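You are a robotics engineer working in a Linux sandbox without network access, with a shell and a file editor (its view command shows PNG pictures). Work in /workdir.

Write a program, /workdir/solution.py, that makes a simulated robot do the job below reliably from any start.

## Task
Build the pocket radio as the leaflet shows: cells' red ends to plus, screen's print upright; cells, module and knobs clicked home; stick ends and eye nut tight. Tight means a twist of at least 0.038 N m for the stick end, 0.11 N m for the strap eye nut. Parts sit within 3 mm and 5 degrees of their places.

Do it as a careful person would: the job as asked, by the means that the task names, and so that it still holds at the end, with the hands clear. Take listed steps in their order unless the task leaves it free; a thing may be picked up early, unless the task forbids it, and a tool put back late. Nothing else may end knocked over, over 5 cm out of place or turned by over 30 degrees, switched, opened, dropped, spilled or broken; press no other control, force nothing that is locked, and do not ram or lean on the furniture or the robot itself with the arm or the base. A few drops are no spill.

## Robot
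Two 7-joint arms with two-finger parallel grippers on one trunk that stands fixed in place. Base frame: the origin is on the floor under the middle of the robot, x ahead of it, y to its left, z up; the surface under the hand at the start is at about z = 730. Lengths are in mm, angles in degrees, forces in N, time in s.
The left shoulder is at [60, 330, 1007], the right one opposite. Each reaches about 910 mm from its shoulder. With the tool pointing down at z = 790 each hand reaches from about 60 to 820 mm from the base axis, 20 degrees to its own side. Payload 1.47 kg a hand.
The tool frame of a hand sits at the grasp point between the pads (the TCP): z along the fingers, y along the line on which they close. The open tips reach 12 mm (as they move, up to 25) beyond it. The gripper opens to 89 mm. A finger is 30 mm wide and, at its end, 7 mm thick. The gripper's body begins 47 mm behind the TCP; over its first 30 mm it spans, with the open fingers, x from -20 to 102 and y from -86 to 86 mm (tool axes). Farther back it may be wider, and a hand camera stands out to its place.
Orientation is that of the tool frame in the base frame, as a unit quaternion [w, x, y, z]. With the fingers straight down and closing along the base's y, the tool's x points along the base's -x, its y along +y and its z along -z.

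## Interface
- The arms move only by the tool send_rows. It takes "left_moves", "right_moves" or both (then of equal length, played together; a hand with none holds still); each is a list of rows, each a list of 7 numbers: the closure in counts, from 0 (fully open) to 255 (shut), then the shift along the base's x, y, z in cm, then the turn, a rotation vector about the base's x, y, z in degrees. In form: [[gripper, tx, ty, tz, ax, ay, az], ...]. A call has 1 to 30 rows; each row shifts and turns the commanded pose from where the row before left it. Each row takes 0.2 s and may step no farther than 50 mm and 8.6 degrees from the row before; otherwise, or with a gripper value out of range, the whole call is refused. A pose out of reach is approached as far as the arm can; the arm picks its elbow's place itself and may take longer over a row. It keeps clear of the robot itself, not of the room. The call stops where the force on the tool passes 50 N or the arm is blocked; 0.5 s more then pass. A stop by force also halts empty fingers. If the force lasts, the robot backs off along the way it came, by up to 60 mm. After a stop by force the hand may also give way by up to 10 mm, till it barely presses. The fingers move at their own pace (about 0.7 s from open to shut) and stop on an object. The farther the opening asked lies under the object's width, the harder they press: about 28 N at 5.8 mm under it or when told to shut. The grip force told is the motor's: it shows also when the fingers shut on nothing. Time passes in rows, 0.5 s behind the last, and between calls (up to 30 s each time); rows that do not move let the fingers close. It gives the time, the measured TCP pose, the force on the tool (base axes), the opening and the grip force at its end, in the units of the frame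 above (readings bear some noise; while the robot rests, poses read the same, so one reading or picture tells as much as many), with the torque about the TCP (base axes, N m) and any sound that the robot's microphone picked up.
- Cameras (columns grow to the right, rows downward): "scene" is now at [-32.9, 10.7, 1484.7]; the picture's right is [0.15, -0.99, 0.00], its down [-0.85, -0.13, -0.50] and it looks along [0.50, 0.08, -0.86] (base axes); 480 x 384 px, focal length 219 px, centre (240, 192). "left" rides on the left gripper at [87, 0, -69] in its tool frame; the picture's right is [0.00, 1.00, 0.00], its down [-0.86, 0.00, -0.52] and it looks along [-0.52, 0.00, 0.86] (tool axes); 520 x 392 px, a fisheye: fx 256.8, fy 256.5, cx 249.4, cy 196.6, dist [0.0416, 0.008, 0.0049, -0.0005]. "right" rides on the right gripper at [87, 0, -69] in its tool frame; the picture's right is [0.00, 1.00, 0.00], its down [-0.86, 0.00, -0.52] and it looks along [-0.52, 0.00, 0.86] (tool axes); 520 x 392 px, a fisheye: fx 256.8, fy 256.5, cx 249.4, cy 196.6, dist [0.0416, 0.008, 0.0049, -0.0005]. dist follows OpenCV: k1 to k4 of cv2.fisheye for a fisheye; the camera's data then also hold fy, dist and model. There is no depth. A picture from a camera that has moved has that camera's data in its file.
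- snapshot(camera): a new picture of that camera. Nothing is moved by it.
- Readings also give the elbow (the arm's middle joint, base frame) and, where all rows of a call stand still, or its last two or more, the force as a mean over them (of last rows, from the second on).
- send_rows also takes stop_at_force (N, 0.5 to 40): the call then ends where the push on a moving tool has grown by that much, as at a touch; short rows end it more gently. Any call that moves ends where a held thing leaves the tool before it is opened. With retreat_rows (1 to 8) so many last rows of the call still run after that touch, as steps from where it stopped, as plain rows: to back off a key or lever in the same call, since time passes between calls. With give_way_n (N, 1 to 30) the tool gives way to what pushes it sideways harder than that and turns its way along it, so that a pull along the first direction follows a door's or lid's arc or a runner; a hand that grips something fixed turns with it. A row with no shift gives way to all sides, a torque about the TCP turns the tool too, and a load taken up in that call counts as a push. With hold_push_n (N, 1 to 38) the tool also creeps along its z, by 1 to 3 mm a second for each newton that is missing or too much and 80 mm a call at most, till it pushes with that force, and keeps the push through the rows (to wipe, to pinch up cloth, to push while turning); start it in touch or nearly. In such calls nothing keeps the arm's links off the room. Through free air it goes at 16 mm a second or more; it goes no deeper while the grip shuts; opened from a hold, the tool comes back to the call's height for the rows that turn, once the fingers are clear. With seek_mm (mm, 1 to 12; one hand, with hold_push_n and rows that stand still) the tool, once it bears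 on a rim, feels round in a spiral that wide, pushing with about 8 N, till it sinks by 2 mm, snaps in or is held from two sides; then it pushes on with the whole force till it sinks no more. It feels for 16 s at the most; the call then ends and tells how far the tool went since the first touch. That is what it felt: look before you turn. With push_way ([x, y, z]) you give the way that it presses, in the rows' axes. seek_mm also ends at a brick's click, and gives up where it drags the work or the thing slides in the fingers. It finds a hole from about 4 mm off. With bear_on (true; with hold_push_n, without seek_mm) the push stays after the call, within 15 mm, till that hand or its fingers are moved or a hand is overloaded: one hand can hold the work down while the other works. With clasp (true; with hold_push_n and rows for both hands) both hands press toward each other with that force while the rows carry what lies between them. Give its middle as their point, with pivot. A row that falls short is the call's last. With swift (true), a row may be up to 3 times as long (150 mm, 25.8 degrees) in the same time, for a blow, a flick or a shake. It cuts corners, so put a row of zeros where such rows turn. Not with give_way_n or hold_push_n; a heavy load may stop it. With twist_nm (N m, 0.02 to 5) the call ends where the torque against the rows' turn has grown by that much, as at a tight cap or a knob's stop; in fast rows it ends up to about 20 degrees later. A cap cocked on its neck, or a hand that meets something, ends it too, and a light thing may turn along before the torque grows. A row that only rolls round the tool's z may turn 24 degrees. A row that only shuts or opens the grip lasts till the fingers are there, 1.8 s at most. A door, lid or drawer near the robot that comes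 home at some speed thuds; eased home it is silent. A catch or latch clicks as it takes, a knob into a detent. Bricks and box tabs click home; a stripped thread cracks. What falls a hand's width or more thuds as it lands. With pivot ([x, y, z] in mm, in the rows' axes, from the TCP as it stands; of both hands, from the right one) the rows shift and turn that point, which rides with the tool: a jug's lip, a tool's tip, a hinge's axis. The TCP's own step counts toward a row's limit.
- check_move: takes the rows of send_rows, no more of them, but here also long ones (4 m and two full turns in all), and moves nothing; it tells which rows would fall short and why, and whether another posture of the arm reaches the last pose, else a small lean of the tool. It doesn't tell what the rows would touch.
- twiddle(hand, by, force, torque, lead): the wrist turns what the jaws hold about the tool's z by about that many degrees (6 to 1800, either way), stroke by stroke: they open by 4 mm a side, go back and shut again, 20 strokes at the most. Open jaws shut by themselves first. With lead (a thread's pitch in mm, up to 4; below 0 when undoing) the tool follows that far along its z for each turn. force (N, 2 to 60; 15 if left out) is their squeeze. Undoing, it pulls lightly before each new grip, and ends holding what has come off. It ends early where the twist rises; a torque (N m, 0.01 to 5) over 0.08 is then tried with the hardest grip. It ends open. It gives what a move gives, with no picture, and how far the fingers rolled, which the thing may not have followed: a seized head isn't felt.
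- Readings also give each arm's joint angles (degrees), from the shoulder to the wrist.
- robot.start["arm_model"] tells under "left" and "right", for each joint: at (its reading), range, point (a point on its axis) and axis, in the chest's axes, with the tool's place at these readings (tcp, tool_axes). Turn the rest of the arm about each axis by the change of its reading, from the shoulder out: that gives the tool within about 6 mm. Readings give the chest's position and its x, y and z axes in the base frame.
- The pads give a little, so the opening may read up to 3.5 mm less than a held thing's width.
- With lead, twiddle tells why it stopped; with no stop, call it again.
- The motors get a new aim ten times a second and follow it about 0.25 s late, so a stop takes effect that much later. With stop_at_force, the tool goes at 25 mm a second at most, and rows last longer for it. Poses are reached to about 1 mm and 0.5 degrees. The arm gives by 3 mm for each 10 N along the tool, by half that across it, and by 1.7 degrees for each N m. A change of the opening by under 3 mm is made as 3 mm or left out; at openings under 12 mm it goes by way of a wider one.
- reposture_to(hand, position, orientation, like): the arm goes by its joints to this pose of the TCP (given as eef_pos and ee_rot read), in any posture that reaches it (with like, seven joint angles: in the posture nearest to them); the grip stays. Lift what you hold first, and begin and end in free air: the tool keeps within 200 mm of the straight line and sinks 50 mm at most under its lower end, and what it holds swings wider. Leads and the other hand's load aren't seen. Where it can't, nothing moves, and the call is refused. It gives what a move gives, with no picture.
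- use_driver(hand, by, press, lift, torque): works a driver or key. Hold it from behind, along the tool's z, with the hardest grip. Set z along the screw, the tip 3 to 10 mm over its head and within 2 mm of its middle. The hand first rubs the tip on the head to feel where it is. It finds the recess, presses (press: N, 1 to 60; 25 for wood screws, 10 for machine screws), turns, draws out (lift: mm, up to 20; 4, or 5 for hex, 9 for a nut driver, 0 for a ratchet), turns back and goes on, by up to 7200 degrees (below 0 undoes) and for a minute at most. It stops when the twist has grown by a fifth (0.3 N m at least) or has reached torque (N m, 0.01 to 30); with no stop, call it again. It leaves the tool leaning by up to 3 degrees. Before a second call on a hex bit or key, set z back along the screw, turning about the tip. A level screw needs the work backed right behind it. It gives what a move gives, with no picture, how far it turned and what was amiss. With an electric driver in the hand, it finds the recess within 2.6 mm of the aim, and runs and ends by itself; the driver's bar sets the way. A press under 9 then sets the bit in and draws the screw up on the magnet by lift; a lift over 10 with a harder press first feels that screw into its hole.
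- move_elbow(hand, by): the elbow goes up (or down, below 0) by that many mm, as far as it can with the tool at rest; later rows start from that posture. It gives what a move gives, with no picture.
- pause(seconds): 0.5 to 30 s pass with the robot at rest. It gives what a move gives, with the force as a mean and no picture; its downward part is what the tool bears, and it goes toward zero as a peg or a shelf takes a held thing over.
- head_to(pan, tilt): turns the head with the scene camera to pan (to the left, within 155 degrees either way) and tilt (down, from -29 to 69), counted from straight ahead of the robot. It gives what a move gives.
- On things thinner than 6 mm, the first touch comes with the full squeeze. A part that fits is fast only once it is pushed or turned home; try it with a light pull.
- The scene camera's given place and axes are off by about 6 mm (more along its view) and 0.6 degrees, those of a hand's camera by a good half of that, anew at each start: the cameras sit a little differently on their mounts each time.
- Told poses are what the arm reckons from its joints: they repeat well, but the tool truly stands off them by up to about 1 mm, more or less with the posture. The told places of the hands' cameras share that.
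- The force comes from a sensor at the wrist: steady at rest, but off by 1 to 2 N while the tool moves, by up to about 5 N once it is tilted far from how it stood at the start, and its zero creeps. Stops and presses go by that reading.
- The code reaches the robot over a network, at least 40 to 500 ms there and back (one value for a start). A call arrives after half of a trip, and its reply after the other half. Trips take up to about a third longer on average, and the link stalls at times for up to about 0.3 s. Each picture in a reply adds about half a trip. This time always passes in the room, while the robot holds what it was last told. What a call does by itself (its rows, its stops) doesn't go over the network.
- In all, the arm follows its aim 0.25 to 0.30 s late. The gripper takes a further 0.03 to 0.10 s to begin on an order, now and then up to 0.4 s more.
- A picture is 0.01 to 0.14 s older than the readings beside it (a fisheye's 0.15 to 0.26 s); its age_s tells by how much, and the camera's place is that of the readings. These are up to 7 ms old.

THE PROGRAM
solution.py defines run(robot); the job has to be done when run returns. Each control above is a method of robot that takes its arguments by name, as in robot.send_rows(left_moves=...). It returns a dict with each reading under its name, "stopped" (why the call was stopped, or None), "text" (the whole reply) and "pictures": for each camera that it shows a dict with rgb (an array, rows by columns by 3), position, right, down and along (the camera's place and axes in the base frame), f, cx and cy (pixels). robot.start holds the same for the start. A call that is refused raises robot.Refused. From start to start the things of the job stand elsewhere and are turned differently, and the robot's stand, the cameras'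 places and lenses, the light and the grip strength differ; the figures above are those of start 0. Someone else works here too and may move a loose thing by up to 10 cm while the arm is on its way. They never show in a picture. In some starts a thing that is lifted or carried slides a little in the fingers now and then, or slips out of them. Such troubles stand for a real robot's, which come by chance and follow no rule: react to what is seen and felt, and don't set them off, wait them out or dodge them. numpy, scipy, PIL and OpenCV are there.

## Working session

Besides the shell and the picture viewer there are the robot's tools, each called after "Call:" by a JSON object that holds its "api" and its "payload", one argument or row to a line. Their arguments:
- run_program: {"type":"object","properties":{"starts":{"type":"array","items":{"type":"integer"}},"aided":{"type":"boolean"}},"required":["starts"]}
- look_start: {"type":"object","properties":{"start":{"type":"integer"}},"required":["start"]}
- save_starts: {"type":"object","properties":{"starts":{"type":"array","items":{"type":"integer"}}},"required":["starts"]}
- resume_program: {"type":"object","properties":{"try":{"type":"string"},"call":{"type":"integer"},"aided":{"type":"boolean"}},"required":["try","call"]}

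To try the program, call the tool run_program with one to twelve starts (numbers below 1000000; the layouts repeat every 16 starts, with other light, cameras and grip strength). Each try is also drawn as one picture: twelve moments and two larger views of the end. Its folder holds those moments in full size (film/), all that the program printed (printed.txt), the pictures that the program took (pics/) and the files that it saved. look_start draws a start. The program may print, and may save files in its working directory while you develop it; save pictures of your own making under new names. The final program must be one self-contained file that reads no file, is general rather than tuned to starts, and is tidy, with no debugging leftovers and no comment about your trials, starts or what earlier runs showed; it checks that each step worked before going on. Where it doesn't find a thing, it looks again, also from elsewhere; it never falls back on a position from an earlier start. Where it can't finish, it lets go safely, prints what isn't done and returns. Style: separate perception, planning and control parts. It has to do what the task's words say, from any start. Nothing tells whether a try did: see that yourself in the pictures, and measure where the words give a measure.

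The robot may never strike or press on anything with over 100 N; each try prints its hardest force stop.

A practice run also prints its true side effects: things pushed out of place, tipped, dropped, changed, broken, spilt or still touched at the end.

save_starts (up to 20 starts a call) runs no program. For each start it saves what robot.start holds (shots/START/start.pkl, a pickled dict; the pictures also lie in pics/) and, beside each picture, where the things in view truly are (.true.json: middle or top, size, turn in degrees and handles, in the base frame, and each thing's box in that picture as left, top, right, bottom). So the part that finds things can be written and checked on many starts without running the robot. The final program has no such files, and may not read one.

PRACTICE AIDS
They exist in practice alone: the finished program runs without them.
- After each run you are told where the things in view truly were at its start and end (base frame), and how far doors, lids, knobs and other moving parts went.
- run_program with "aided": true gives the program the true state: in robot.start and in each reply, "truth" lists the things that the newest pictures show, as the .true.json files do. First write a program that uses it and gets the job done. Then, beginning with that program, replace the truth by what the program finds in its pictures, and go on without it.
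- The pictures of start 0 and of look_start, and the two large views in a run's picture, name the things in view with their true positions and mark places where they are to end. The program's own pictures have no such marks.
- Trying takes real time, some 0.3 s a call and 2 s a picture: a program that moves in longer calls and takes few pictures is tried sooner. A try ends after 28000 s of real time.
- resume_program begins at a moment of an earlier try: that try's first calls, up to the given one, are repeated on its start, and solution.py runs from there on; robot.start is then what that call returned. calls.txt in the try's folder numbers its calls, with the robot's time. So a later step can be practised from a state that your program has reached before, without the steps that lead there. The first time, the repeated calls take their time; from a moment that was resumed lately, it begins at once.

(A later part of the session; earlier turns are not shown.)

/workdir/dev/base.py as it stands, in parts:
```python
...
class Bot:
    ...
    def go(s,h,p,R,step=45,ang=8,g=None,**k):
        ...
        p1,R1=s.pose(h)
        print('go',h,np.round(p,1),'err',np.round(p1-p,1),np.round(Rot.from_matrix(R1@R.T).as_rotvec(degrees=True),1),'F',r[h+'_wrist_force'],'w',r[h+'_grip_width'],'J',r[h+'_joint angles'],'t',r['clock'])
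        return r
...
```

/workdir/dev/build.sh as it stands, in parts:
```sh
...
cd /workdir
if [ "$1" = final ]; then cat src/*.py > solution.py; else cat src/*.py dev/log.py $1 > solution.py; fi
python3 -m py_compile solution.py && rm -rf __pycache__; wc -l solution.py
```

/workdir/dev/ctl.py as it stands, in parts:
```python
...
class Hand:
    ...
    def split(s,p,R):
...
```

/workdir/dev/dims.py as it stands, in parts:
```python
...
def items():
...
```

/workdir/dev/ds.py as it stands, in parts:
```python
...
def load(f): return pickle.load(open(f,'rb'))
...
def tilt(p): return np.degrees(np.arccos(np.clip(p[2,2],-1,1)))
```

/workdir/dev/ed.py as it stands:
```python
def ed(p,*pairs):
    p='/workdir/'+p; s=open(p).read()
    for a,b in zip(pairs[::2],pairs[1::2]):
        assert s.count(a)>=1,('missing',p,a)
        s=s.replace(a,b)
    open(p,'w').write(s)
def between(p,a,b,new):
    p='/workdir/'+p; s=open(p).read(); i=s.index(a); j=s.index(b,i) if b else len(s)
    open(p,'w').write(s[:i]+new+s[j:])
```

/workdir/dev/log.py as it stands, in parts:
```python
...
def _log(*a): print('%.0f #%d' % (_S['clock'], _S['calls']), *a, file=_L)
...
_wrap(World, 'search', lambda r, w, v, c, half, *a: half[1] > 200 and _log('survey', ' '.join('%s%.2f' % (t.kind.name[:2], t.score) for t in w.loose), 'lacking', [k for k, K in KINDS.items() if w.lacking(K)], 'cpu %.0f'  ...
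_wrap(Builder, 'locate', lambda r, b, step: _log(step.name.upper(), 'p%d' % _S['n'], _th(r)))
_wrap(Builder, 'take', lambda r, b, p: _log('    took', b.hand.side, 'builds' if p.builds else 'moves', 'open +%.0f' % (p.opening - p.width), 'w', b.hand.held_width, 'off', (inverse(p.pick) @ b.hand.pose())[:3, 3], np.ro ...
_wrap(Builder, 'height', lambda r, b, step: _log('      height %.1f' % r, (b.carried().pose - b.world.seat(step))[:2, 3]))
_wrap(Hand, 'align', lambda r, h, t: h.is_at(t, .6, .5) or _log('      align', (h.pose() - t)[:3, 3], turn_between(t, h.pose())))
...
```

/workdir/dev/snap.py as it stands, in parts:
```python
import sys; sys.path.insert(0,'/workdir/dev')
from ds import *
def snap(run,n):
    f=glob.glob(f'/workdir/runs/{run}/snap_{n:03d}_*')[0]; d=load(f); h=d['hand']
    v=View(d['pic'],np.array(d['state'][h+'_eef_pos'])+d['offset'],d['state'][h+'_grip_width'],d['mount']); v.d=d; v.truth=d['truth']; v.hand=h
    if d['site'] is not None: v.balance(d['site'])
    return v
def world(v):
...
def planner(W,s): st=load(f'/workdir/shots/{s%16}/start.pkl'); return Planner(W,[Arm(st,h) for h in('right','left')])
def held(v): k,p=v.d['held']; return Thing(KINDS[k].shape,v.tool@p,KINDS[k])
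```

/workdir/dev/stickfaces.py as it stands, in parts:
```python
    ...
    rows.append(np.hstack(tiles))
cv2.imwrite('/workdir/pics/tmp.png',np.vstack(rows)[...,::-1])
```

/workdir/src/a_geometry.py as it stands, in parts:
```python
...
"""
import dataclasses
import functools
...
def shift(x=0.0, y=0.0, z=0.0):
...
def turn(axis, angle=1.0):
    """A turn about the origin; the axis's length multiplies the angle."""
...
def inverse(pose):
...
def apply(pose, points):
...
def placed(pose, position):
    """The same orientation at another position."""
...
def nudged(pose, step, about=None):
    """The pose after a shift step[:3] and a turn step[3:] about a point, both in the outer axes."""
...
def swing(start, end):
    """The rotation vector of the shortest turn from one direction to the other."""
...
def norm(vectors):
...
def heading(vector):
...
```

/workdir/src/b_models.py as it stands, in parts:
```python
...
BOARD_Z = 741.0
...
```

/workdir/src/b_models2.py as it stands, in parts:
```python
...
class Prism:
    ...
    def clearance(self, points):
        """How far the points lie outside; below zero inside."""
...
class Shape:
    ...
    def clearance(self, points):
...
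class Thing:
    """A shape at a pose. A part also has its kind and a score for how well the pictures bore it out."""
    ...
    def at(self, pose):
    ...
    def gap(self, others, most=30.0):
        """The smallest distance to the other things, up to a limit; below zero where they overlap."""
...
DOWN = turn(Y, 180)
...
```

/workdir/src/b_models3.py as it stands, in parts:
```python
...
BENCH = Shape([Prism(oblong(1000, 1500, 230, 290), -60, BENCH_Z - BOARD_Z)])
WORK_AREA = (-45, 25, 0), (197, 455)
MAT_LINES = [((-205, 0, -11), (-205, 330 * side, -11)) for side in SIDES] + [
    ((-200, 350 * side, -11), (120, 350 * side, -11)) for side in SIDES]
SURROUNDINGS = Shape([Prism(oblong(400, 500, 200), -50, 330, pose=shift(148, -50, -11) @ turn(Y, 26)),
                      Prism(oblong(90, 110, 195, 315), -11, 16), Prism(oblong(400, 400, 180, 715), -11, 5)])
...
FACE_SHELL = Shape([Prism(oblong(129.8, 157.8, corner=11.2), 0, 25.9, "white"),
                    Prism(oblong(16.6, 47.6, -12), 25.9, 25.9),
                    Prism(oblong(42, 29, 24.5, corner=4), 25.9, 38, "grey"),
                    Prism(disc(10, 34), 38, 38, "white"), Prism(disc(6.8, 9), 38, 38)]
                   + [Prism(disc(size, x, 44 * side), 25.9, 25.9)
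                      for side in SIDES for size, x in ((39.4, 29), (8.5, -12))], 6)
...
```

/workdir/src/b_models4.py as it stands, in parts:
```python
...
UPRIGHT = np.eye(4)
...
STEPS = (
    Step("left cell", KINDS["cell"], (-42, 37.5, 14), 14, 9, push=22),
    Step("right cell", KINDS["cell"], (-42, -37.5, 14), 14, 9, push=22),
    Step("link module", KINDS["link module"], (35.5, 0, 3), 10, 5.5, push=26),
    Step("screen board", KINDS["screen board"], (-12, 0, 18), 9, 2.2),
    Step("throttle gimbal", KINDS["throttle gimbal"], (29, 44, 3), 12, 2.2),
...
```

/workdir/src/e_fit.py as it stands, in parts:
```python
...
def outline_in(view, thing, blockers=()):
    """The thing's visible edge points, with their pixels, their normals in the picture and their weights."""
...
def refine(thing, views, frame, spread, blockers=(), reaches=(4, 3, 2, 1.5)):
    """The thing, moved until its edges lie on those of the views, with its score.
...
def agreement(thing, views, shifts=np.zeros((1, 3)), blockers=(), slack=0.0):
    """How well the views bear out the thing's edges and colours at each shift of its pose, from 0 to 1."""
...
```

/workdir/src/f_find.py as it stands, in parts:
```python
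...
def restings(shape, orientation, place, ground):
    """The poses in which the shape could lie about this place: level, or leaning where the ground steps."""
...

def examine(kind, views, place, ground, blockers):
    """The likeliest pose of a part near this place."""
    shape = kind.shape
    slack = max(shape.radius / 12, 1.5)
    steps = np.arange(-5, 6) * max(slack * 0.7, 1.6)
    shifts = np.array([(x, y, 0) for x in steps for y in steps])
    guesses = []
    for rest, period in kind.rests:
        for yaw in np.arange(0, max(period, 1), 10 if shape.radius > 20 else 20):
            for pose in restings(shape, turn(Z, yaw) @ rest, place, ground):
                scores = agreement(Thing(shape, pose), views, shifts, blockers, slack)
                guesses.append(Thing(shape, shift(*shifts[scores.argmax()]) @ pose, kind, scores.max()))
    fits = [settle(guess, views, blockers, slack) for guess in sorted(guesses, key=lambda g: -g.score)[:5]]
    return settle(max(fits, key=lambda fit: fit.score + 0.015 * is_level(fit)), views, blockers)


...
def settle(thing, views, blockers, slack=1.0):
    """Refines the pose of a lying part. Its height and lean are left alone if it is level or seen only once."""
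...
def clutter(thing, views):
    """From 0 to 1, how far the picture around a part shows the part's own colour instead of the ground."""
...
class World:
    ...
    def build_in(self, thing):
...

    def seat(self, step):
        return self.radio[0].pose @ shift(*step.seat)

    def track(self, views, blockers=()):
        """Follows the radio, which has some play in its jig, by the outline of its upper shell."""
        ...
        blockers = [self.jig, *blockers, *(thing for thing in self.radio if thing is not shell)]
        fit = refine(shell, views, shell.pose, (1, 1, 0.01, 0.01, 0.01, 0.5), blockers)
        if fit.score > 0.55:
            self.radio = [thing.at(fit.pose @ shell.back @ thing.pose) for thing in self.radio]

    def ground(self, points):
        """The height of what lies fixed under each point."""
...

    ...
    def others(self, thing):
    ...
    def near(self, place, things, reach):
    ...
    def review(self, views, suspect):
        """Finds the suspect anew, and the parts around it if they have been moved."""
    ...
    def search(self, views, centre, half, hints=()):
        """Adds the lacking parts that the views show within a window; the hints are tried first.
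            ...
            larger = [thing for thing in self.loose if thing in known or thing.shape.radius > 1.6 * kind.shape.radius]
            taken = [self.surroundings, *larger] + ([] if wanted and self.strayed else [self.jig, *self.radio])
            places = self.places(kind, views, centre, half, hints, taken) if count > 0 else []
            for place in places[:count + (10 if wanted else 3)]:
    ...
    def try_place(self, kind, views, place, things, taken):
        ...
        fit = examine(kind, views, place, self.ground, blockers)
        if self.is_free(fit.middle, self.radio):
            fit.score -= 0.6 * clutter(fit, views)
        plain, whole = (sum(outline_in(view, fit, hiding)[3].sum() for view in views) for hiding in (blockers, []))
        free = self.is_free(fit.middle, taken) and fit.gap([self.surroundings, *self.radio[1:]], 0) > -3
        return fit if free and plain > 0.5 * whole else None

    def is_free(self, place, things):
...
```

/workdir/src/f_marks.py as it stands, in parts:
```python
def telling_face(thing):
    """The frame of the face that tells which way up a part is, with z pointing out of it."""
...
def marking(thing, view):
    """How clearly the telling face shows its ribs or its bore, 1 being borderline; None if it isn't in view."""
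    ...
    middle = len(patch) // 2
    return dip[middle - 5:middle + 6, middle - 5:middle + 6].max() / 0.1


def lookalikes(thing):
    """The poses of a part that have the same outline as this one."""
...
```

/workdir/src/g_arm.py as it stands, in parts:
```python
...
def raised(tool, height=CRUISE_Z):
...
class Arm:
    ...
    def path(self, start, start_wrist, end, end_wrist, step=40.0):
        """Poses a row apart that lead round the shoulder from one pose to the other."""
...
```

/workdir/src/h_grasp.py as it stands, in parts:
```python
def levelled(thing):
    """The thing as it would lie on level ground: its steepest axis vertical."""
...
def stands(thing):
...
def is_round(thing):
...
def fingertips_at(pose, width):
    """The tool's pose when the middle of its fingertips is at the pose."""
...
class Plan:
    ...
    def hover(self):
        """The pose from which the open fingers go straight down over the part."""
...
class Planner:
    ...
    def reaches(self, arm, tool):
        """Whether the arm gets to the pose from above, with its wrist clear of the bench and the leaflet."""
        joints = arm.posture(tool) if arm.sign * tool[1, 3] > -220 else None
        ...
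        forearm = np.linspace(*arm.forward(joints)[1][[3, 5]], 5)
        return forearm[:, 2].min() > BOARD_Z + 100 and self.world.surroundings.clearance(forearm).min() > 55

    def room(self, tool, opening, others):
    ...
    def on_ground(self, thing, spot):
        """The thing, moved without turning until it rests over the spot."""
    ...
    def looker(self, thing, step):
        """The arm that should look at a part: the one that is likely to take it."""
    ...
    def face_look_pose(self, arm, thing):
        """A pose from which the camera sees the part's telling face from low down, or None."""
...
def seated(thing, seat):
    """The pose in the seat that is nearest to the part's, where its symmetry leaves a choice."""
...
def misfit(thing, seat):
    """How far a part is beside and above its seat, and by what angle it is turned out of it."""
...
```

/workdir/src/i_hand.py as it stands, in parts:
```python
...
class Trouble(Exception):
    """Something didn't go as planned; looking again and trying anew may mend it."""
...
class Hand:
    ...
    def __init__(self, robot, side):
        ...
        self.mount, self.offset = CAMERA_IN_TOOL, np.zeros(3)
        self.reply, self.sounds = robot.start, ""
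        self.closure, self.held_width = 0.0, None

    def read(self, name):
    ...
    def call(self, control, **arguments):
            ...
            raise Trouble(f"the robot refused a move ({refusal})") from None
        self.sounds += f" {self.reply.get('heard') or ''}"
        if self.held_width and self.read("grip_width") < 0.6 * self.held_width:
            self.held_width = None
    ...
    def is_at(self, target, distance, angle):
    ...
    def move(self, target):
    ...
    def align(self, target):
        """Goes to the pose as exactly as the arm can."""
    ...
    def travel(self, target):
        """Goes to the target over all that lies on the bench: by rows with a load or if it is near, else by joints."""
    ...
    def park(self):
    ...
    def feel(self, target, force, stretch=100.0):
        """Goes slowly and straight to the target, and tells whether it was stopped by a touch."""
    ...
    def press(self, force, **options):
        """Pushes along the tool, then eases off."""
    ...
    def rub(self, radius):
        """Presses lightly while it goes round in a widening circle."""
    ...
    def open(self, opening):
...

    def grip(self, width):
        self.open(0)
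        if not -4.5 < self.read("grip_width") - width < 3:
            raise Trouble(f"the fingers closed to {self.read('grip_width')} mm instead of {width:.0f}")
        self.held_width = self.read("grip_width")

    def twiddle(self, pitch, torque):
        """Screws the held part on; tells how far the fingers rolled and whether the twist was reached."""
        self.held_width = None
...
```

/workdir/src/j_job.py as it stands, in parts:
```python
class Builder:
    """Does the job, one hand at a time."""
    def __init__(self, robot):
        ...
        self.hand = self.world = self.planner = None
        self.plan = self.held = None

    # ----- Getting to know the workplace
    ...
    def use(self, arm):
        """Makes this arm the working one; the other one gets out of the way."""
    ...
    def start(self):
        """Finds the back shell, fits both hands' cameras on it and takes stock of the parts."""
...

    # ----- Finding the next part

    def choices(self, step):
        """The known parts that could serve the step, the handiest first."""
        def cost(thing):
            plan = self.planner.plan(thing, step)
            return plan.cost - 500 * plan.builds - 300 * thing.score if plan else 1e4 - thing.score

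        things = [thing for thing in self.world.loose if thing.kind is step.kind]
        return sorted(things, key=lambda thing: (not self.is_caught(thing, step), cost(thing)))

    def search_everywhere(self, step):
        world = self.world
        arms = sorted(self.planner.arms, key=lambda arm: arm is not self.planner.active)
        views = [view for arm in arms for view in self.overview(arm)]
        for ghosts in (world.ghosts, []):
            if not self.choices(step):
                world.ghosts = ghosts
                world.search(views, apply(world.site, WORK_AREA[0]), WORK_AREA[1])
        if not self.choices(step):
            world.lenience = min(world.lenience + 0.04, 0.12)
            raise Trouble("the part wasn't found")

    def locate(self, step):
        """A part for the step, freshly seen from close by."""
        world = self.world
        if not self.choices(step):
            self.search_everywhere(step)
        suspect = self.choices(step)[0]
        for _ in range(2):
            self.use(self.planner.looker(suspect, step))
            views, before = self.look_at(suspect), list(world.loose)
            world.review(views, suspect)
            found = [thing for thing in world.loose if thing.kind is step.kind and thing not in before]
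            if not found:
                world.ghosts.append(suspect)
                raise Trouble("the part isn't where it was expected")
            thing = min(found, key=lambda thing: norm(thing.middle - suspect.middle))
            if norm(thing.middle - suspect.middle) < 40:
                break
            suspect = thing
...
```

```bash
cd /workdir && sed -n '161,166p;186,192p' runs/015_start38/calls.txt | cut -c1-260; cat > dev/show.py <<'E'
import sys; sys.path.insert(0,'/workdir/dev')
from snap import *
ims=[]
for a in sys.argv[1:]:
    run,n=a.split(':'); v=snap(run,int(n)); im=v.rgb.clip(0,255).astype(np.uint8).copy()
    W=world(v)
    for t in W.loose+([held(v)] if v.d['held'] else []):
        for p in outline_in(v,t)[1]: im[int(round(p[1])),int(round(p[0]))]=(255,0,255)
    cv2.putText(im,a,(4,14),0,.5,(255,0,0),1); ims.append(im)
    st=v.d['state']; print(a,st[v.hand+'_eef_pos'],st[v.hand+'_joint angles'],st[v.hand+'_elbow'])
while len(ims)%2 and len(ims)>1: ims.append(ims[0]*0)
cv2.imwrite('/workdir/pics/tmp.png',(np.vstack([np.hstack(ims[i:i+2]) for i in range(0,len(ims),2)]))[...,::-1])
E
OMP_NUM_THREADS=1 python dev/show.py 015_start38:41 015_start38:47 015_start38:96 015_start37:65
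```

```text
161 296.7 s snapshot
162 298.3 s send_rows
163 303.2 s send_rows
164 305.0 s send_rows
165 307.1 s send_rows
166 309.6 s send_rows
186 349.5 s send_rows
187 354.0 s send_rows
188 355.9 s send_rows
189 357.3 s send_rows
190 358.6 s send_rows
191 360.0 s send_rows
192 361.6 s send_rows
015_start38:41 [261.1, -125.6, 797.0] [36.9, -20.9, 11.2, 175.1, -18.8, 13.9, -127.8] [9.0, -356.0, 1298.9]
015_start38:47 [260.6, -123.1, 797.2] [36.7, -20.5, 12.2, 174.5, -20.0, 14.4, -123.3] [10.0, -353.9, 1298.9]
015_start38:96 [459.1, -188.9, 838.0] [17.8, 2.9, 1.7, 137.0, -0.4, 40.1, -79.7] [124.1, -308.1, 1297.1]
015_start37:65 [519.3, -16.2, 841.9] [47.3, 28.2, -11.9, 100.9, 7.1, 51.5, -70.6] [193.0, 202.1, 1240.9]
```

View /workdir/pics/tmp.png

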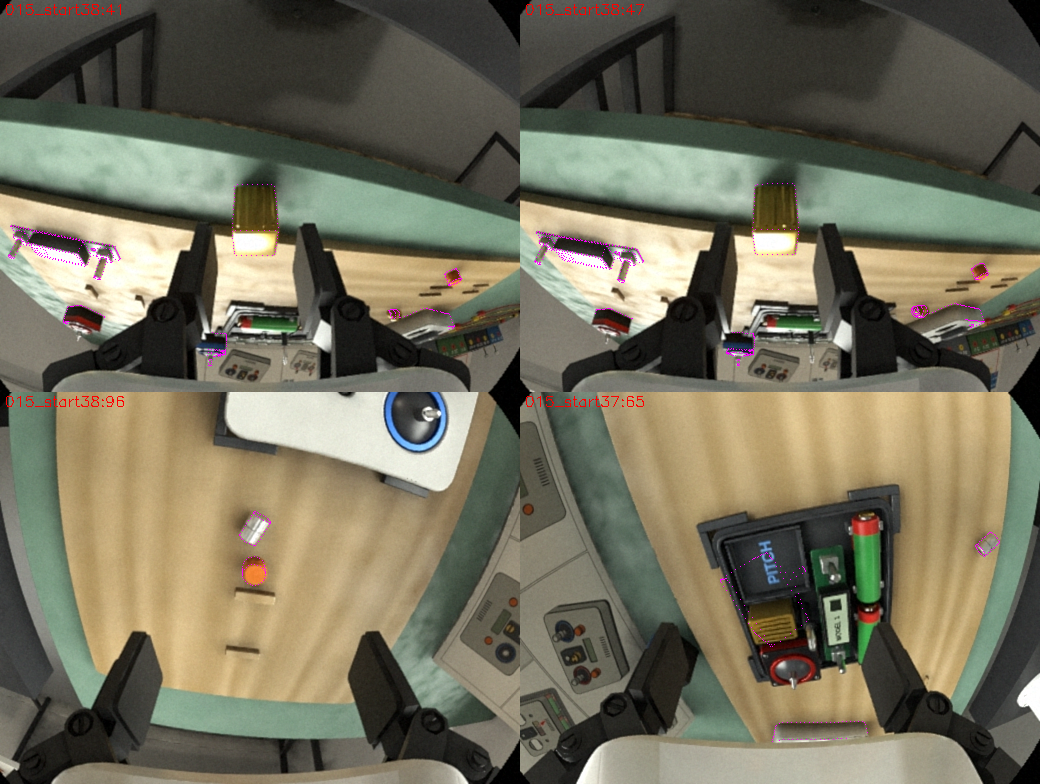

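```bash
cd /workdir
python - <<'E'
import sys; sys.path.insert(0,'dev')
from ed import *
ed('src/f_marks.py','.max() / 0.1\n','.max() / 0.23\n')
ed('src/b_models3.py','WORK_AREA = (-45, 25, 0), (197, 455)','WORK_AREA = (-22, 25, 0), (220, 455)')
ed('src/f_find.py','''        fit = refine(shell, views, shell.pose, (1, 1, 0.01, 0.01, 0.01, 0.5), blockers)
        if fit.score > 0.55:
''','''        spread = 1, 1, 0.01, 0.01, 0.01, 0.5
        fit = refine(shell, views, shell.pose, spread, blockers)
        if fit.score < 0.7:
            guess = best_guess(shell, [nudged(shell.pose, np.r_[0, 0, 0, yaw * Z]) for yaw in (0, -2, 2, -4, 4)],
                               views, blockers, 2.5)[0]
            pushed = refine(guess, views, guess.pose, spread, blockers)
            fit = pushed if pushed.score > max(fit.score + 0.15, 0.7) else fit
        if fit.score > 0.55:
''','''def examine(kind, views, place, ground, blockers):
    """The likeliest pose of a part near this place."""
    shape = kind.shape
    slack = max(shape.radius / 12, 1.5)
    steps = np.arange(-5, 6) * max(slack * 0.7, 1.6)
    shifts = np.array([(x, y, 0) for x in steps for y in steps])
    guesses = []
    for rest, period in kind.rests:
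        for yaw in np.arange(0, max(period, 1), 10 if shape.radius > 20 else 20):
            for pose in restings(shape, turn(Z, yaw) @ rest, place, ground):
                scores = agreement(Thing(shape, pose), views, shifts, blockers, slack)
                guesses.append(Thing(shape, shift(*shifts[scores.argmax()]) @ pose, kind, scores.max()))
    fits = [settle(guess, views, blockers, slack) for guess in sorted(guesses, key=lambda g: -g.score)[:5]]
''','''def best_guess(thing, poses, views, blockers, slack):
    """The thing at each of the poses, shifted to where it roughly fits the views; the best first."""
    steps = np.arange(-5, 6) * max(slack * 0.7, 1.6)
    shifts = np.array([(x, y, 0) for x in steps for y in steps])
    guesses = []
    for pose in poses:
        scores = agreement(thing.at(pose), views, shifts, blockers, slack)
        guesses.append(Thing(thing.shape, shift(*shifts[scores.argmax()]) @ pose, thing.kind, scores.max()))
    return sorted(guesses, key=lambda guess: -guess.score)


def examine(kind, views, place, ground, blockers):
    """The likeliest pose of a part near this place."""
    shape, slack = kind.shape, max(kind.shape.radius / 12, 1.5)
    poses = [pose for rest, period in kind.rests for yaw in range(0, max(period, 1), 10 if shape.radius > 20 else 20)
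             for pose in restings(shape, turn(Z, yaw) @ rest, place, ground)]
    guesses = best_guess(Thing(shape, UPRIGHT, kind), poses, views, blockers, slack)
    fits = [settle(guess, views, blockers, slack) for guess in guesses[:5]]
''','''            taken = [self.surroundings, *larger] + ([] if wanted and self.strayed else [self.jig, *self.radio])
''','''            taken = larger + ([Thing(SURROUNDINGS, self.site @ shift(LEAFLET_PLAY))] if wanted and self.strayed
                              else [self.surroundings, self.jig, *self.radio])
''','''        if self.is_free(fit.middle, self.radio):
            fit.score -= 0.6 * clutter(fit, views)
''','''        fit.score -= 0.6 * clutter(fit, views) if self.is_free(fit.middle, self.radio) else 0.17
''','''fit.gap([self.surroundings, *self.radio[1:]], 0) > -3
''','''fit.gap([*taken[-1:], *self.radio[1:]], 0) > -3
''','''    def ground(self, points):''','''    def allow_for(self, thing):
        """A part that lies close to where the leaflet may stand shows that it stands farther back."""
        self.surroundings = Thing(SURROUNDINGS, self.site)
        overlap = 15 - thing.gap([self.surroundings], 15)
        self.surroundings = Thing(SURROUNDINGS, self.site @ shift(min(overlap, LEAFLET_PLAY) * self.strayed))

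    def ground(self, points):''')
ed('src/f_find.py','''            taken = larger + ([Thing(SURROUNDINGS, self.site @ shift(LEAFLET_PLAY))] if wanted and self.strayed
                              else [self.surroundings, self.jig, *self.radio])
''','''            taken = larger + ([Thing(SURROUNDINGS, self.site @ shift(LEAFLET_PLAY))] if wanted and self.strayed
                              else [self.jig, *self.radio, self.surroundings])
''')
ed('src/b_models3.py','SURROUNDINGS =','LEAFLET_PLAY = 50.0\nSURROUNDINGS =')
ed('src/h_grasp.py','''        return forearm[:, 2].min() > BOARD_Z + 100 and self.world.surroundings.clearance(forearm).min() > 55
''','''        return (forearm[:, 2].min() > BOARD_Z + 100 and self.world.surroundings.clearance(forearm).min() > 55
                and norm(forearm[-1, :2]) > 265 - self.chance / 4)
''','with its wrist clear of the bench and the leaflet.','with its wrist clear of bench, leaflet and trunk.')
E
grep -n "taken\[-1" src/f_find.py; cat dev/test_plan.py | head -40
```

```text
226:        free = self.is_free(fit.middle, taken) and fit.gap([*taken[-1:], *self.radio[1:]], 0) > -3
import sys; sys.path.insert(0,'/workdir/dev')
from ds import *
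import time,json
def true_things(T):
    out=[]
    for t in T:
        if t['name'] not in NAMES: continue
        K=KINDS[NAMES[t['name']]]; k=K.name; c=np.array(t['centre'],float)
        R=turn(Z,t['yaw']+90) if k in('cell','screen board','face shell','link module') else turn(Z,t['yaw'])
        if t['tilt']>60 and k!='cell': R=turn(Z,t['yaw'])@turn(Y,t['tilt'])
        out.append(Thing(K.shape,shift(*c)@R@shift(*-K.shape.middle),K))
    return out
S={**load('/workdir/dev/survey0.pkl'),**load('/workdir/dev/survey1.pkl')}
cal=load('/workdir/dev/cal.pkl'); rng=np.random.default_rng(1)
for s in range(int(sys.argv[1]),16,2):
    st=load(f'/workdir/shots/{s}/start.pkl'); site=cal[s,'left'][1]; W=World(site); arms=[Arm(st,h) for h in('left','right')]
    T={(t['name'],tuple(t['centre'])):t for v in views(s,'survey') for t in v.truth}
    th=true_things(T.values()); P=Planner(W,arms); t0=time.time()
    for i,t in enumerate(th):
        m=[p for k,p in S[s] if k==t.kind.name and norm(apply(p,t.shape.middle)-t.middle)<5]
        if m and t.shape.radius>30: th[i]=t.at(m[0])
        else:
            pts=t.points(); th[i]=t.at(shift(z=(W.ground(pts)-pts[:,2]).max())@t.pose) if abs((W.ground(pts)-pts[:,2]).max())<2 else t
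    W.loose=th; out=[]
    for step in STEPS:
        o=''
        for n in range(4):
            plans=[p for p in (P.plan(t,step) for t in W.loose if t.kind is step.kind) if p]
            if not plans: o+='!'; print([((t.middle-site[:3,3]).round(),tilt(t.pose),[(round(hand_at(g,w+10).gap(W.floor,1),1),round(P.room(g,w+10,W.others(t)),1),[int(P.reaches(a,g)) for a in arms]) for g,w in building_grasps(t)]) for t in W.loose if t.kind is step.kind],site[:2,3]); W.loose.remove([t for t in W.loose if t.kind is step.kind][0]); break
            if len(sys.argv)>2 and not any(p.builds or p.end[2,2]>-.6 for p in plans):
                for t in W.loose:
                    if t.kind is step.kind:
                        print('  ',step.name,(t.middle-site[:3,3]).round(),'site',site[:2,3].round(),'tilt %.0f'%tilt(t.pose),[(round(hand_at(g,w+10).gap(W.floor,1),1),round(P.room(g,w+10,W.others(t)),1),[int(P.reaches(a,g)) for a in arms],[round(a.wrist_angle(g)) for a in arms]) for g,w in (tipping_grasps(t) or building_grasps(t))[:4]])
            p=min(plans,key=lambda p:p.cost-500*p.builds); P.active=p.arm; W.loose.remove(p.thing); c=p.arm.side[0]
            o+=(c.upper() if p.builds else c+('t' if p.end[2,2]>-.6 else 's'))+('' if p.opening-p.width>13 else str(round(p.opening-p.width)))
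            if p.builds: break
            if len(sys.argv)>3: print(step.name,(p.end[:3,3]-site[:3,3]).round(),p.arm.posture(p.end).round())
            u=levelled(p.thing.at(p.end@inverse(p.pick)@p.thing.pose)); W.loose.append(P.on_ground(u,u.middle))
        W.build_in(Thing(step.kind.shape,W.seat(step),step.kind)); out.append(o)
    print(s,' '.join(out),'t %.0f'%(time.time()-t0))
```

```bash
cd /workdir && python - <<'E'
import sys; sys.path.insert(0,'dev')
from ed import *
ed('src/f_find.py','fit.gap([*taken[-1:], *self.radio[1:]], 0)','fit.gap(taken + self.radio[1:], 0)')
ed('src/i_hand.py','''        self.reply, self.sounds = robot.start, ""
''','''        self.reply, self.clicked = robot.start, False
''','''        self.sounds += f" {self.reply.get('heard') or ''}"
''','''        self.clicked |= any(sound in (self.reply.get("heard") or "") for sound in ("snap", "click"))
''','by=900','by=540')
J='src/j_job.py'
ed(J,'''        self.plan = self.held = None
''','''        self.step = self.plan = self.held = None
''')
s=open(J).read(); i=s.index('    # ----- Finding the next part')
open(J,'w').write(s[:i]+'''    # ----- Finding the next part

    def choices(self):
        """The known parts that could serve the step, the handiest first."""
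        def cost(thing):
            plan = self.planner.plan(thing, self.step)
            return plan.cost - 500 * plan.builds - 300 * thing.score if plan else 1e4 - thing.score

        things = [thing for thing in self.world.loose if thing.kind is self.step.kind]
        return sorted(things, key=lambda thing: (not self.is_caught(thing), cost(thing)))

    def search_everywhere(self):
        world = self.world
        arms = sorted(self.planner.arms, key=lambda arm: arm is not self.planner.active)
        views = [view for arm in arms for view in self.overview(arm)]
        for ghosts in (world.ghosts, []):
            if not self.choices():
                world.ghosts = ghosts
                world.search(views, apply(world.site, WORK_AREA[0]), WORK_AREA[1])
        if not self.choices():
            world.lenience = min(world.lenience + 0.04, 0.16)
            raise Trouble("the part wasn't found")

    def locate(self):
        """A part for the step, freshly seen from close by."""
        world, kind = self.world, self.step.kind
        if not self.choices():
            self.search_everywhere()
        suspect = self.choices()[0]
        for _ in range(2):
            self.use(self.planner.looker(suspect, self.step))
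            views, before = self.look_at(suspect), list(world.loose)
            if world.strayed and world.near(suspect.middle, world.radio[:1], 30):
                world.track(views, [suspect])
            world.review(views, suspect)
            found = [thing for thing in world.loose if thing.kind is kind and thing not in before]
            if not found:
                world.ghosts.append(suspect)
                raise Trouble("the part isn't where it was expected")
            thing = min(found, key=lambda thing: norm(thing.middle - suspect.middle))
            if norm(thing.middle - suspect.middle) < 40:
                break
            suspect = thing
        world.allow_for(thing)
        if kind.bore or kind.ribbed:
            world.loose.remove(thing)
            try:
                thing = self.right_way_up(thing, views)
            finally:
                world.loose.append(thing)
        return thing

    def right_way_up(self, thing, views):
        """Of the poses that share the part's outline, the one that its ribs or its bore bear out."""
        options, marks = lookalikes(thing), []
        for option in options:
            mark = max(filter(None, (marking(option, view) for view in views)), default=None)
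            if abs(telling_face(option)[2, 2]) < 0.6 and (mark or 0) < 2:
                pose = self.planner.face_look_pose(self.hand.arm, option)
                if pose is not None:
                    self.hand.travel(pose)
                    view = self.view()
                    closer = marking(settle(option, [*views, view], self.world.radio + self.world.loose), view)
                    mark = max(filter(None, (mark, closer)), default=None)
            marks.append(1.0 if mark is None else mark)
            if marks[-1] > 2:
                break
        return options[int(np.argmax(marks))]

    # ----- Handling a part

    def take(self, plan):
        """Looks once more from right above, then grips the part."""
        world = self.world
        self.use(plan.arm)
        hand = self.hand
        hand.travel(plan.hover())
        hand.open(plan.opening)
        fit = settle(plan.thing, [self.view()], world.others(plan.thing), 2.0)
        if fit.score < plan.thing.kind.sure - 0.12 or norm(fit.middle - plan.thing.middle) > 5:
            raise Trouble("the part is no longer in its place")
        pick = shift(*(fit.middle - plan.thing.middle) * (1, 1, 0)) @ plan.pick
        hand.move(pick @ inverse(plan.pick) @ plan.hover())
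        if hand.feel(pick, 4):
            if not hand.is_at(pick, 3, 3):
                raise Trouble("the fingers met something beside the part")
            hand.move(hand.pose() @ shift(z=-1.5))
        else:
            hand.align(pick)
        if not hand.grip(plan.width):
            if hand.read("grip_width") < 0.5 * plan.width:
                world.loose.remove(plan.thing)
                world.ghosts.append(plan.thing)
            raise Trouble(f"the fingers closed to {hand.read('grip_width')} mm instead of {plan.width:.0f}")
        x, _, z = (inverse(hand.pose()) @ pick)[:3, 3]
        self.plan, self.held = plan, plan.thing.at(shift(x, 0, z) @ inverse(plan.pick) @ plan.thing.pose)
        world.loose.remove(plan.thing)

    def carried(self):
        return self.held.at(self.hand.pose() @ self.held.pose)

    def check_hold(self, view):
        """Finds how the part really sits in the fingers, since it may have slid down.

        How far a small part is from the camera shows too poorly to tell a shift across the fingers or a tilt.
        """
        tool, radius = self.hand.pose(), self.held.shape.radius
        spread = (3, 0.3, 3, 0.2, 3, 0.2) if radius > 36 else (0.03, 0.03, 3, 0.03, 3 if radius > 30 else 0.03, 0.03)
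        tips = placed(tool if tool[2, 2] < -0.7 else turn(Z, heading(tool[:3, 1]) - 90), apply(tool, (0, 0, 20)))
        fit = refine(self.carried(), [view], tips, spread, reaches=(12, 8, 5, 3, 2, 1.5))
        if fit.score > 0.35:
            self.held = fit.at(inverse(tool) @ fit.pose)

    def lift(self):
        """Raises the held part clear of its surroundings."""
        if self.is_fast(self.carried()) or self.hand.feel(shift(z=10) @ self.hand.pose(), 15):
            self.world.loose.append(self.let_go())
            raise Trouble("the part doesn't come free")

    def let_go(self, margin=None):
        """Opens the fingers just enough and takes the hand away; returns the part as it was left."""
        hand, thing = self.hand, self.carried()
        self.held = None
        hand.open(self.plan.opening if margin is None else self.plan.width + margin)
        hand.move(raised(hand.pose()))
        return thing

    def set_down(self, end):
        """Brings the held part over the end pose and lowers it until it stands."""
        hand = self.hand
        hand.travel(shift(z=22) @ end)
        hand.feel(shift(z=-10) @ end, 3)
        thing = levelled(self.let_go())
        self.world.loose.append(self.planner.on_ground(thing, thing.middle))

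    # ----- Putting a part in

    def seat(self):
        return self.world.seat(self.step)

    def height(self):
        return misfit(self.carried(), self.seat())[1]

    def is_caught(self, thing):
        """Whether the part is so deep in its seat that the seat guides it."""
        aside, above, askew = misfit(thing, self.seat())
        return aside < 4.5 and above < self.step.caught and askew < 8

    def has_clicked(self):
        return any(hand.clicked for hand in self.hands.values())

    def is_fast(self, thing):
        """Whether the part hangs on the radio, so that the radio would come along if it were lifted."""
        return misfit(thing, self.seat())[0] < 12 and (self.has_clicked() or self.step.thread and self.is_caught(thing))

    def aim(self):
        """The tool's pose that brings the held part into its seat, as the camera sees both now."""
        view = self.view()
        self.check_hold(view)
        self.world.track([view], [self.carried()])
        end = seated(self.carried(), self.seat()) @ self.held.back
        if norm(swing(end[:3, 2], -Z)) > 9:
            raise Trouble("the part hangs askew in the fingers")
        return end

    def enter(self):
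        """Lowers the held part until its seat guides it; where it catches on the rim, it feels around."""
        hand, step = self.hand, self.step
        over = shift(z=step.rim + 10)
        hand.travel(over @ self.plan.end)
        for radius in (1.3, 1.3, 2.2, 2.2, 3):
            end = self.aim()
            hand.align(shift(z=step.rim + 3) @ end)
            hand.feel(shift(z=-2.5) @ end, 3, stretch=7)
            if self.height() > step.caught:
                hand.rub(radius)
            if self.height() > step.caught and (is_round(self.held) or radius == 3):
                hand.press(8, seek_mm=4)
            if self.height() > step.caught:
                self.check_hold(self.view())
            if self.height() < step.caught or self.has_clicked():
                return
            hand.move(placed(hand.pose(), (*hand.pose()[:2, 3], (over @ end)[2, 3])))
        raise Trouble("the part didn't go into its seat")

    def click(self):
        for force in (self.step.push, self.step.push + 8):
            self.hand.press(force)
            if self.has_clicked():
                return
        raise Trouble("the part didn't click home")

    def screw(self):
        """Turns the part down its thread, with the fingers following it, until it is tight at two tries in a row."""
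        hand, (pitch, torque) = self.hand, self.step.thread
        height = max(self.height(), 0)
        tips = self.seat() @ shift(*self.step.kind.grips[0][0])
        for _ in range(8):
            rolled, tight = hand.twiddle(pitch, torque)
            height = max(height - pitch * rolled / 360, 0)
            tool = fingertips_at(shift(z=height) @ tips @ turn(Z, heading(-hand.pose()[:3, 0])) @ DOWN, self.plan.width)
            self.held = self.held.at(inverse(tool) @ shift(z=height) @ self.seat())
            if tight and rolled < 45:
                return
            hand.move(tool)
        raise Trouble("the part didn't get tight")

    def confirm(self, thing):
        """Looks whether the part sits in its place, and from then on counts it as a piece of the radio."""
        world, views = self.world, self.look_at(thing)
        covers = thing.shape is FACE_SHELL
        if not covers:
            world.track(views, [thing])
        thing = thing.at(seated(thing, self.seat()))
        fit = refine(thing, views, thing.pose, (2, 2, 2, 3, 3, 3), [] if covers else world.radio)
        aside, above, _ = misfit(fit, self.seat())
        if fit.score < 0.25 or np.hypot(aside, above) > 4:
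            world.loose.append(fit)
            raise Trouble("the part isn't seen in its place")
        world.build_in(thing)

    def put_in(self):
        if not self.is_caught(self.carried()):
            self.lift()
            self.enter()
        self.world.strayed = True
        if self.step.push:
            self.click()
        if self.step.thread:
            self.screw()
        self.confirm(self.let_go(8))

    def is_home(self, thing):
        """Whether a part that lies in its seat needs nothing more."""
        aside, above, askew = misfit(thing, self.seat())
        return aside < 2.5 and above < 2 and askew < 4 and not self.step.thread and self.has_clicked() >= bool(self.step.push)

    # ----- The job

    def clear_hand(self):
        """Gets the hand empty and clear after a trouble, and notes where the part is to be looked for."""
        hand = self.hand
        if self.held and hand.held_width:
            with contextlib.suppress(Trouble):
                self.lift()
                self.set_down(self.plan.pick)
        with contextlib.suppress(Trouble):
            if self.held:
                self.world.strayed, thing = True, self.carried()
                self.world.loose.append(thing if self.is_caught(thing) else self.planner.on_ground(thing, thing.middle))
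                self.let_go(8)
            if hand.closure == 255:
                hand.open(hand.read("grip_width") + 8)
            hand.move(raised(hand.pose()))

    def advance(self):
        """Brings the step's part one move on, and tells whether it is in."""
        thing = self.locate()
        if self.is_home(thing):
            self.world.loose.remove(thing)
            self.confirm(thing)
            return True
        if not self.is_fast(thing):
            for hand in self.hands.values():
                hand.clicked = False
        plan = self.planner.plan(thing, self.step)
        if plan is None:
            raise Trouble("the part lies where it can't be gripped")
        self.take(plan)
        if plan.builds:
            self.put_in()
        else:
            self.lift()
            self.set_down(plan.end)
        return plan.builds

    def build(self, step):
        self.step, self.planner.chance = step, 0.0
        self.world.expect(step.kind)
        for _ in range(20):
            try:
                if self.advance():
                    return
            except Trouble as trouble:
                print(f"{step.name}: {trouble}.")
                self.planner.chance = min(self.planner.chance + 30, 150)
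                self.clear_hand()
        raise Trouble(f"the {step.name} couldn't be put in")


def run(robot):
    builder, remaining = Builder(robot), list(STEPS)
    try:
        builder.start()
        while remaining:
            builder.build(remaining[0])
            remaining.pop(0)
        print("The radio is built.")
    except Trouble as trouble:
        print(f"Stopped, as {trouble}. Not done: {', '.join(step.name for step in remaining)}.")
    if builder.hand:
        with contextlib.suppress(Trouble):
            builder.hand.park()
''')
ed('src/a_geometry.py','import dataclasses','import contextlib\nimport dataclasses')
ed('src/f_find.py','''    def seat(self, step):''','''    def expect(self, kind):
        """Turns to the next part."""
        self.wanted, self.lenience, self.strayed = kind, 0.0, False
        self.surroundings = Thing(SURROUNDINGS, self.site)

    def seat(self, step):''')
between('src/i_hand.py','    def grip(self, width):','    def twiddle','''    def grip(self, width):
        """Shuts the fingers and tells whether they hold something of that width."""
        self.open(0)
        if -4.5 < self.read("grip_width") - width < 3:
            self.held_width = self.read("grip_width")
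        return bool(self.held_width)

''')
ed('dev/log.py',"lambda r, b, step: _log(step.name.upper(),","lambda r, b: _log(b.step.name.upper(),","lambda r, b, step: _log('      height %.1f' % r, (b.carried().pose - b.world.seat(step))[:2, 3]))","lambda r, b: _S.get('h') == (_S['calls'], round(r, 1)) or _S.update(h=(_S['calls'], round(r, 1))) or _log('      height %.1f' % r, (b.carried().pose - b.seat())[:2, 3]))")
E
cat dev/ed.py; sed -n '/def grip/,$p' src/i_hand.py
cat > dev/test_hold.py <<'E'
import sys; sys.path.insert(0,'/workdir/dev')
from snap import *
import collections,types
TN={'cell':'lithium cell','face shell':'radio face shell','knob':'trim knob','eye nut':'strap eye nut'}
tab=collections.defaultdict(list)
for run in sorted(glob.glob('/workdir/runs/'+sys.argv[1]+'*')):
    was=False
    for f in sorted(glob.glob(run+'/snap_*')):
        n=int(os.path.basename(f)[5:8])
        d=load(f); first=d['held'] is not None and not was and d['state'][d['hand']+'_eef_pos'][2]>785; was=d['held'] is not None
        if first:
            v=snap(os.path.basename(run),n); t=held(v)
            if v.tool[2,2]>-.9: continue
            T=[u for u in v.truth if u['name']==TN.get(t.kind.name,t.kind.name)]
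            c=min((np.array(u['centre']) for u in T),key=lambda c:norm(c-t.middle))
            for dz in (0,-6):
                B=Builder.__new__(Builder); B.hand=types.SimpleNamespace(pose=lambda:v.tool); B.held=t.at(shift(z=dz)@v.d['held'][1]); B.check_hold(v); fit=B.carried()
                R=v.tool[:3,:3].T
                tab[t.kind.name,dz].append((run[-2:],n,R@(t.middle-c),R@(fit.middle-c),tilt(fit.pose)))
for k,rows in tab.items():
    a=np.array([r[2] for r in rows]); b=np.array([r[3] for r in rows])
    print(k,len(a),'prior',a.mean(0).round(1),a.std(0).round(1),'fit',b.mean(0).round(1),b.std(0).round(1),'tilt %.1f'%max(r[4] for r in rows),' big:',[(r[0],r[1],r[3].round(1).tolist()) for r in rows if norm(r[3]-np.median(b,0))>1.6])
E
OMP_NUM_THREADS=1 python dev/test_hold.py 015
```

```text
def ed(p,*pairs):
    p='/workdir/'+p; s=open(p).read()
    for a,b in zip(pairs[::2],pairs[1::2]):
        assert s.count(a)>=1,('missing',p,a)
        s=s.replace(a,b)
    open(p,'w').write(s)
def between(p,a,b,new):
    p='/workdir/'+p; s=open(p).read(); i=s.index(a); j=s.index(b,i) if b else len(s)
    open(p,'w').write(s[:i]+new+s[j:])
    def grip(self, width):
        """Shuts the fingers and tells whether they hold something of that width."""
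        self.open(0)
        if -4.5 < self.read("grip_width") - width < 3:
            self.held_width = self.read("grip_width")
        return bool(self.held_width)

    def twiddle(self, pitch, torque):
        """Screws the held part on; tells how far the fingers rolled and whether the twist was reached."""
        self.held_width = None
        stop = self.call(self.robot.twiddle, hand=self.side, by=540, force=15, lead=pitch, torque=torque)
        self.closure = closure_for(self.read("grip_width"))
        if stop and "twist" not in stop:
            raise Trouble(f"the part couldn't be turned ({stop})")
        return self.reply["fingers rolled"], bool(stop)
('cell', 0) 18 prior [ 0.5  0.1 -0.3] [1.  0.5 1.7] fit [ 0.5  0.1 -0.5] [1.  0.5 1. ] tilt 3.0  big: [('34', 30, [1.5, -0.4, -1.5]), ('36', 58, [4.0, 0.1, -3.5]), ('39', 23, [0.2, -0.8, -1.7])]
('cell', -6) 18 prior [ 0.5  0.1 -0.3] [1.  0.5 1.7] fit [ 0.8  0.1 -2.8] [1.1 0.5 3. ] tilt 7.4  big: [('32', 23, [0.4, -0.5, -0.1]), ('33', 23, [1.1, 1.0, -4.9]), ('33', 30, [0.1, -0.2, 0.1]), ('34', 30, [2.2, -0.4, -5.8]), ('35', 23, [0.4, 0.3, -0.2]), ('35', 29, [-0.2, 0.3, -3.9]), ('36', 23, [1.2, 0.1, -5.3]), ('36', 35, [1.0, 0.3, -4.6]), ('36', 47, [-0.6, 0.3, 0.0]), ('36', 58, [4.3, 0.1, -11.7]), ('37', 33, [-0.7, -0.3, -0.2]), ('38', 23, [0.2, -0.7, 0.5]), ('38', 29, [-0.1, 0.2, -0.0]), ('39', 23, [0.5, -0.8, -4.2])]
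('link module', 0) 7 prior [0.1 0.1 0.8] [0.6 0.3 0.2] fit [0.1 0.1 1. ] [0.6 0.3 0.5] tilt 1.4  big: []
('link module', -6) 7 prior [0.1 0.1 0.8] [0.6 0.3 0.2] fit [0.1 0.1 1. ] [0.6 0.3 0.5] tilt 1.4  big: []
('screen board', 0) 7 prior [-0.4  0.1 -0.8] [0.4 0.5 1.6] fit [-0.  0.  0.] [0.5 0.5 0.4] tilt 7.1  big: []
('screen board', -6) 7 prior [-0.4  0.1 -0.8] [0.4 0.5 1.6] fit [ 0.   0.  -0.1] [0.5 0.5 0.4] tilt 6.9  big: []
('throttle gimbal', 0) 7 prior [-0.3 -0.2 -0.6] [0.4 0.2 2.1] fit [-0.5 -0.3  0.5] [0.3 0.2 0.3] tilt 1.5  big: []
('throttle gimbal', -6) 7 prior [-0.3 -0.2 -0.6] [0.4 0.2 2.1] fit [-1.3 -0.3 -1. ] [1.2 0.3 2.7] tilt 8.7  big: [('37', 54, [-4.0, 0.0, -7.5])]
('pitch gimbal', 0) 6 prior [-0.3 -0.   0.3] [0.4 0.3 0.2] fit [-0.5 -0.2  0.4] [0.3 0.2 0.3] tilt 1.3  big: []
('pitch gimbal', -6) 6 prior [-0.3 -0.   0.3] [0.4 0.3 0.2] fit [ 0.4 -0.3 -2.4] [1.4 0.2 2.3] tilt 6.1  big: [('32', 59, [-0.9, -0.5, -0.0]), ('33', 54, [2.7, -0.6, -6.0]), ('38', 70, [-1.0, -0.0, 0.3]), ('39', 53, [1.7, 0.0, -4.7])]
('face shell', 0) 6 prior [ 0.1  0.6 -0.6] [0.4 1.3 1.6] fit [0.1 0.1 0.2] [0.4 0.3 0.4] tilt 1.2  big: []
('face shell', -6) 6 prior [ 0.1  0.6 -0.6] [0.4 1.3 1.6] fit [ 0.2 -0.3 -1.6] [0.5 0.7 4.3] tilt 5.4  big: [('35', 60, [0.8, -1.7, -11.1])]
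('eye nut', 0) 8 prior [-0.3 -0.1  0.9] [0.6 0.3 0.8] fit [-0.3 -0.1  0.6] [0.6 0.3 0.9] tilt 90.0  big: [('32', 78, [0.5, -0.3, -0.9])]
('eye nut', -6) 8 prior [-0.3 -0.1  0.9] [0.6 0.3 0.8] fit [-0.3 -0.1 -4.1] [0.6 0.3 2. ] tilt 90.0  big: [('32', 78, [0.5, -0.3, -1.4]), ('33', 71, [-0.6, -0.3, -6.6]), ('35', 70, [0.5, 0.1, -6.8]), ('39', 65, [-1.1, 0.1, -0.9])]
('knob', 0) 13 prior [-0.2 -0.1  0.5] [0.5 0.4 0.5] fit [-0.2 -0.1  0.4] [0.5 0.4 0.4] tilt 1.1  big: []
('knob', -6) 13 prior [-0.2 -0.1  0.5] [0.5 0.4 0.5] fit [-0.2 -0.1  0.3] [0.5 0.4 0.4] tilt 1.1  big: []
('stick end', 0) 9 prior [-0.5 -0.2  0.4] [0.5 0.5 0.4] fit [-0.5 -0.2  0.3] [0.5 0.5 0.6] tilt 90.2  big: []
('stick end', -6) 9 prior [-0.5 -0.2  0.4] [0.5 0.5 0.4] fit [-0.5 -0.2 -1. ] [0.5 0.5 2.1] tilt 90.2  big: [('34', 92, [-0.2, -0.1, -4.5]), ('35', 101, [-1.0, -0.3, -5.0]), ('38', 111, [-1.3, -0.2, 1.3])]
```

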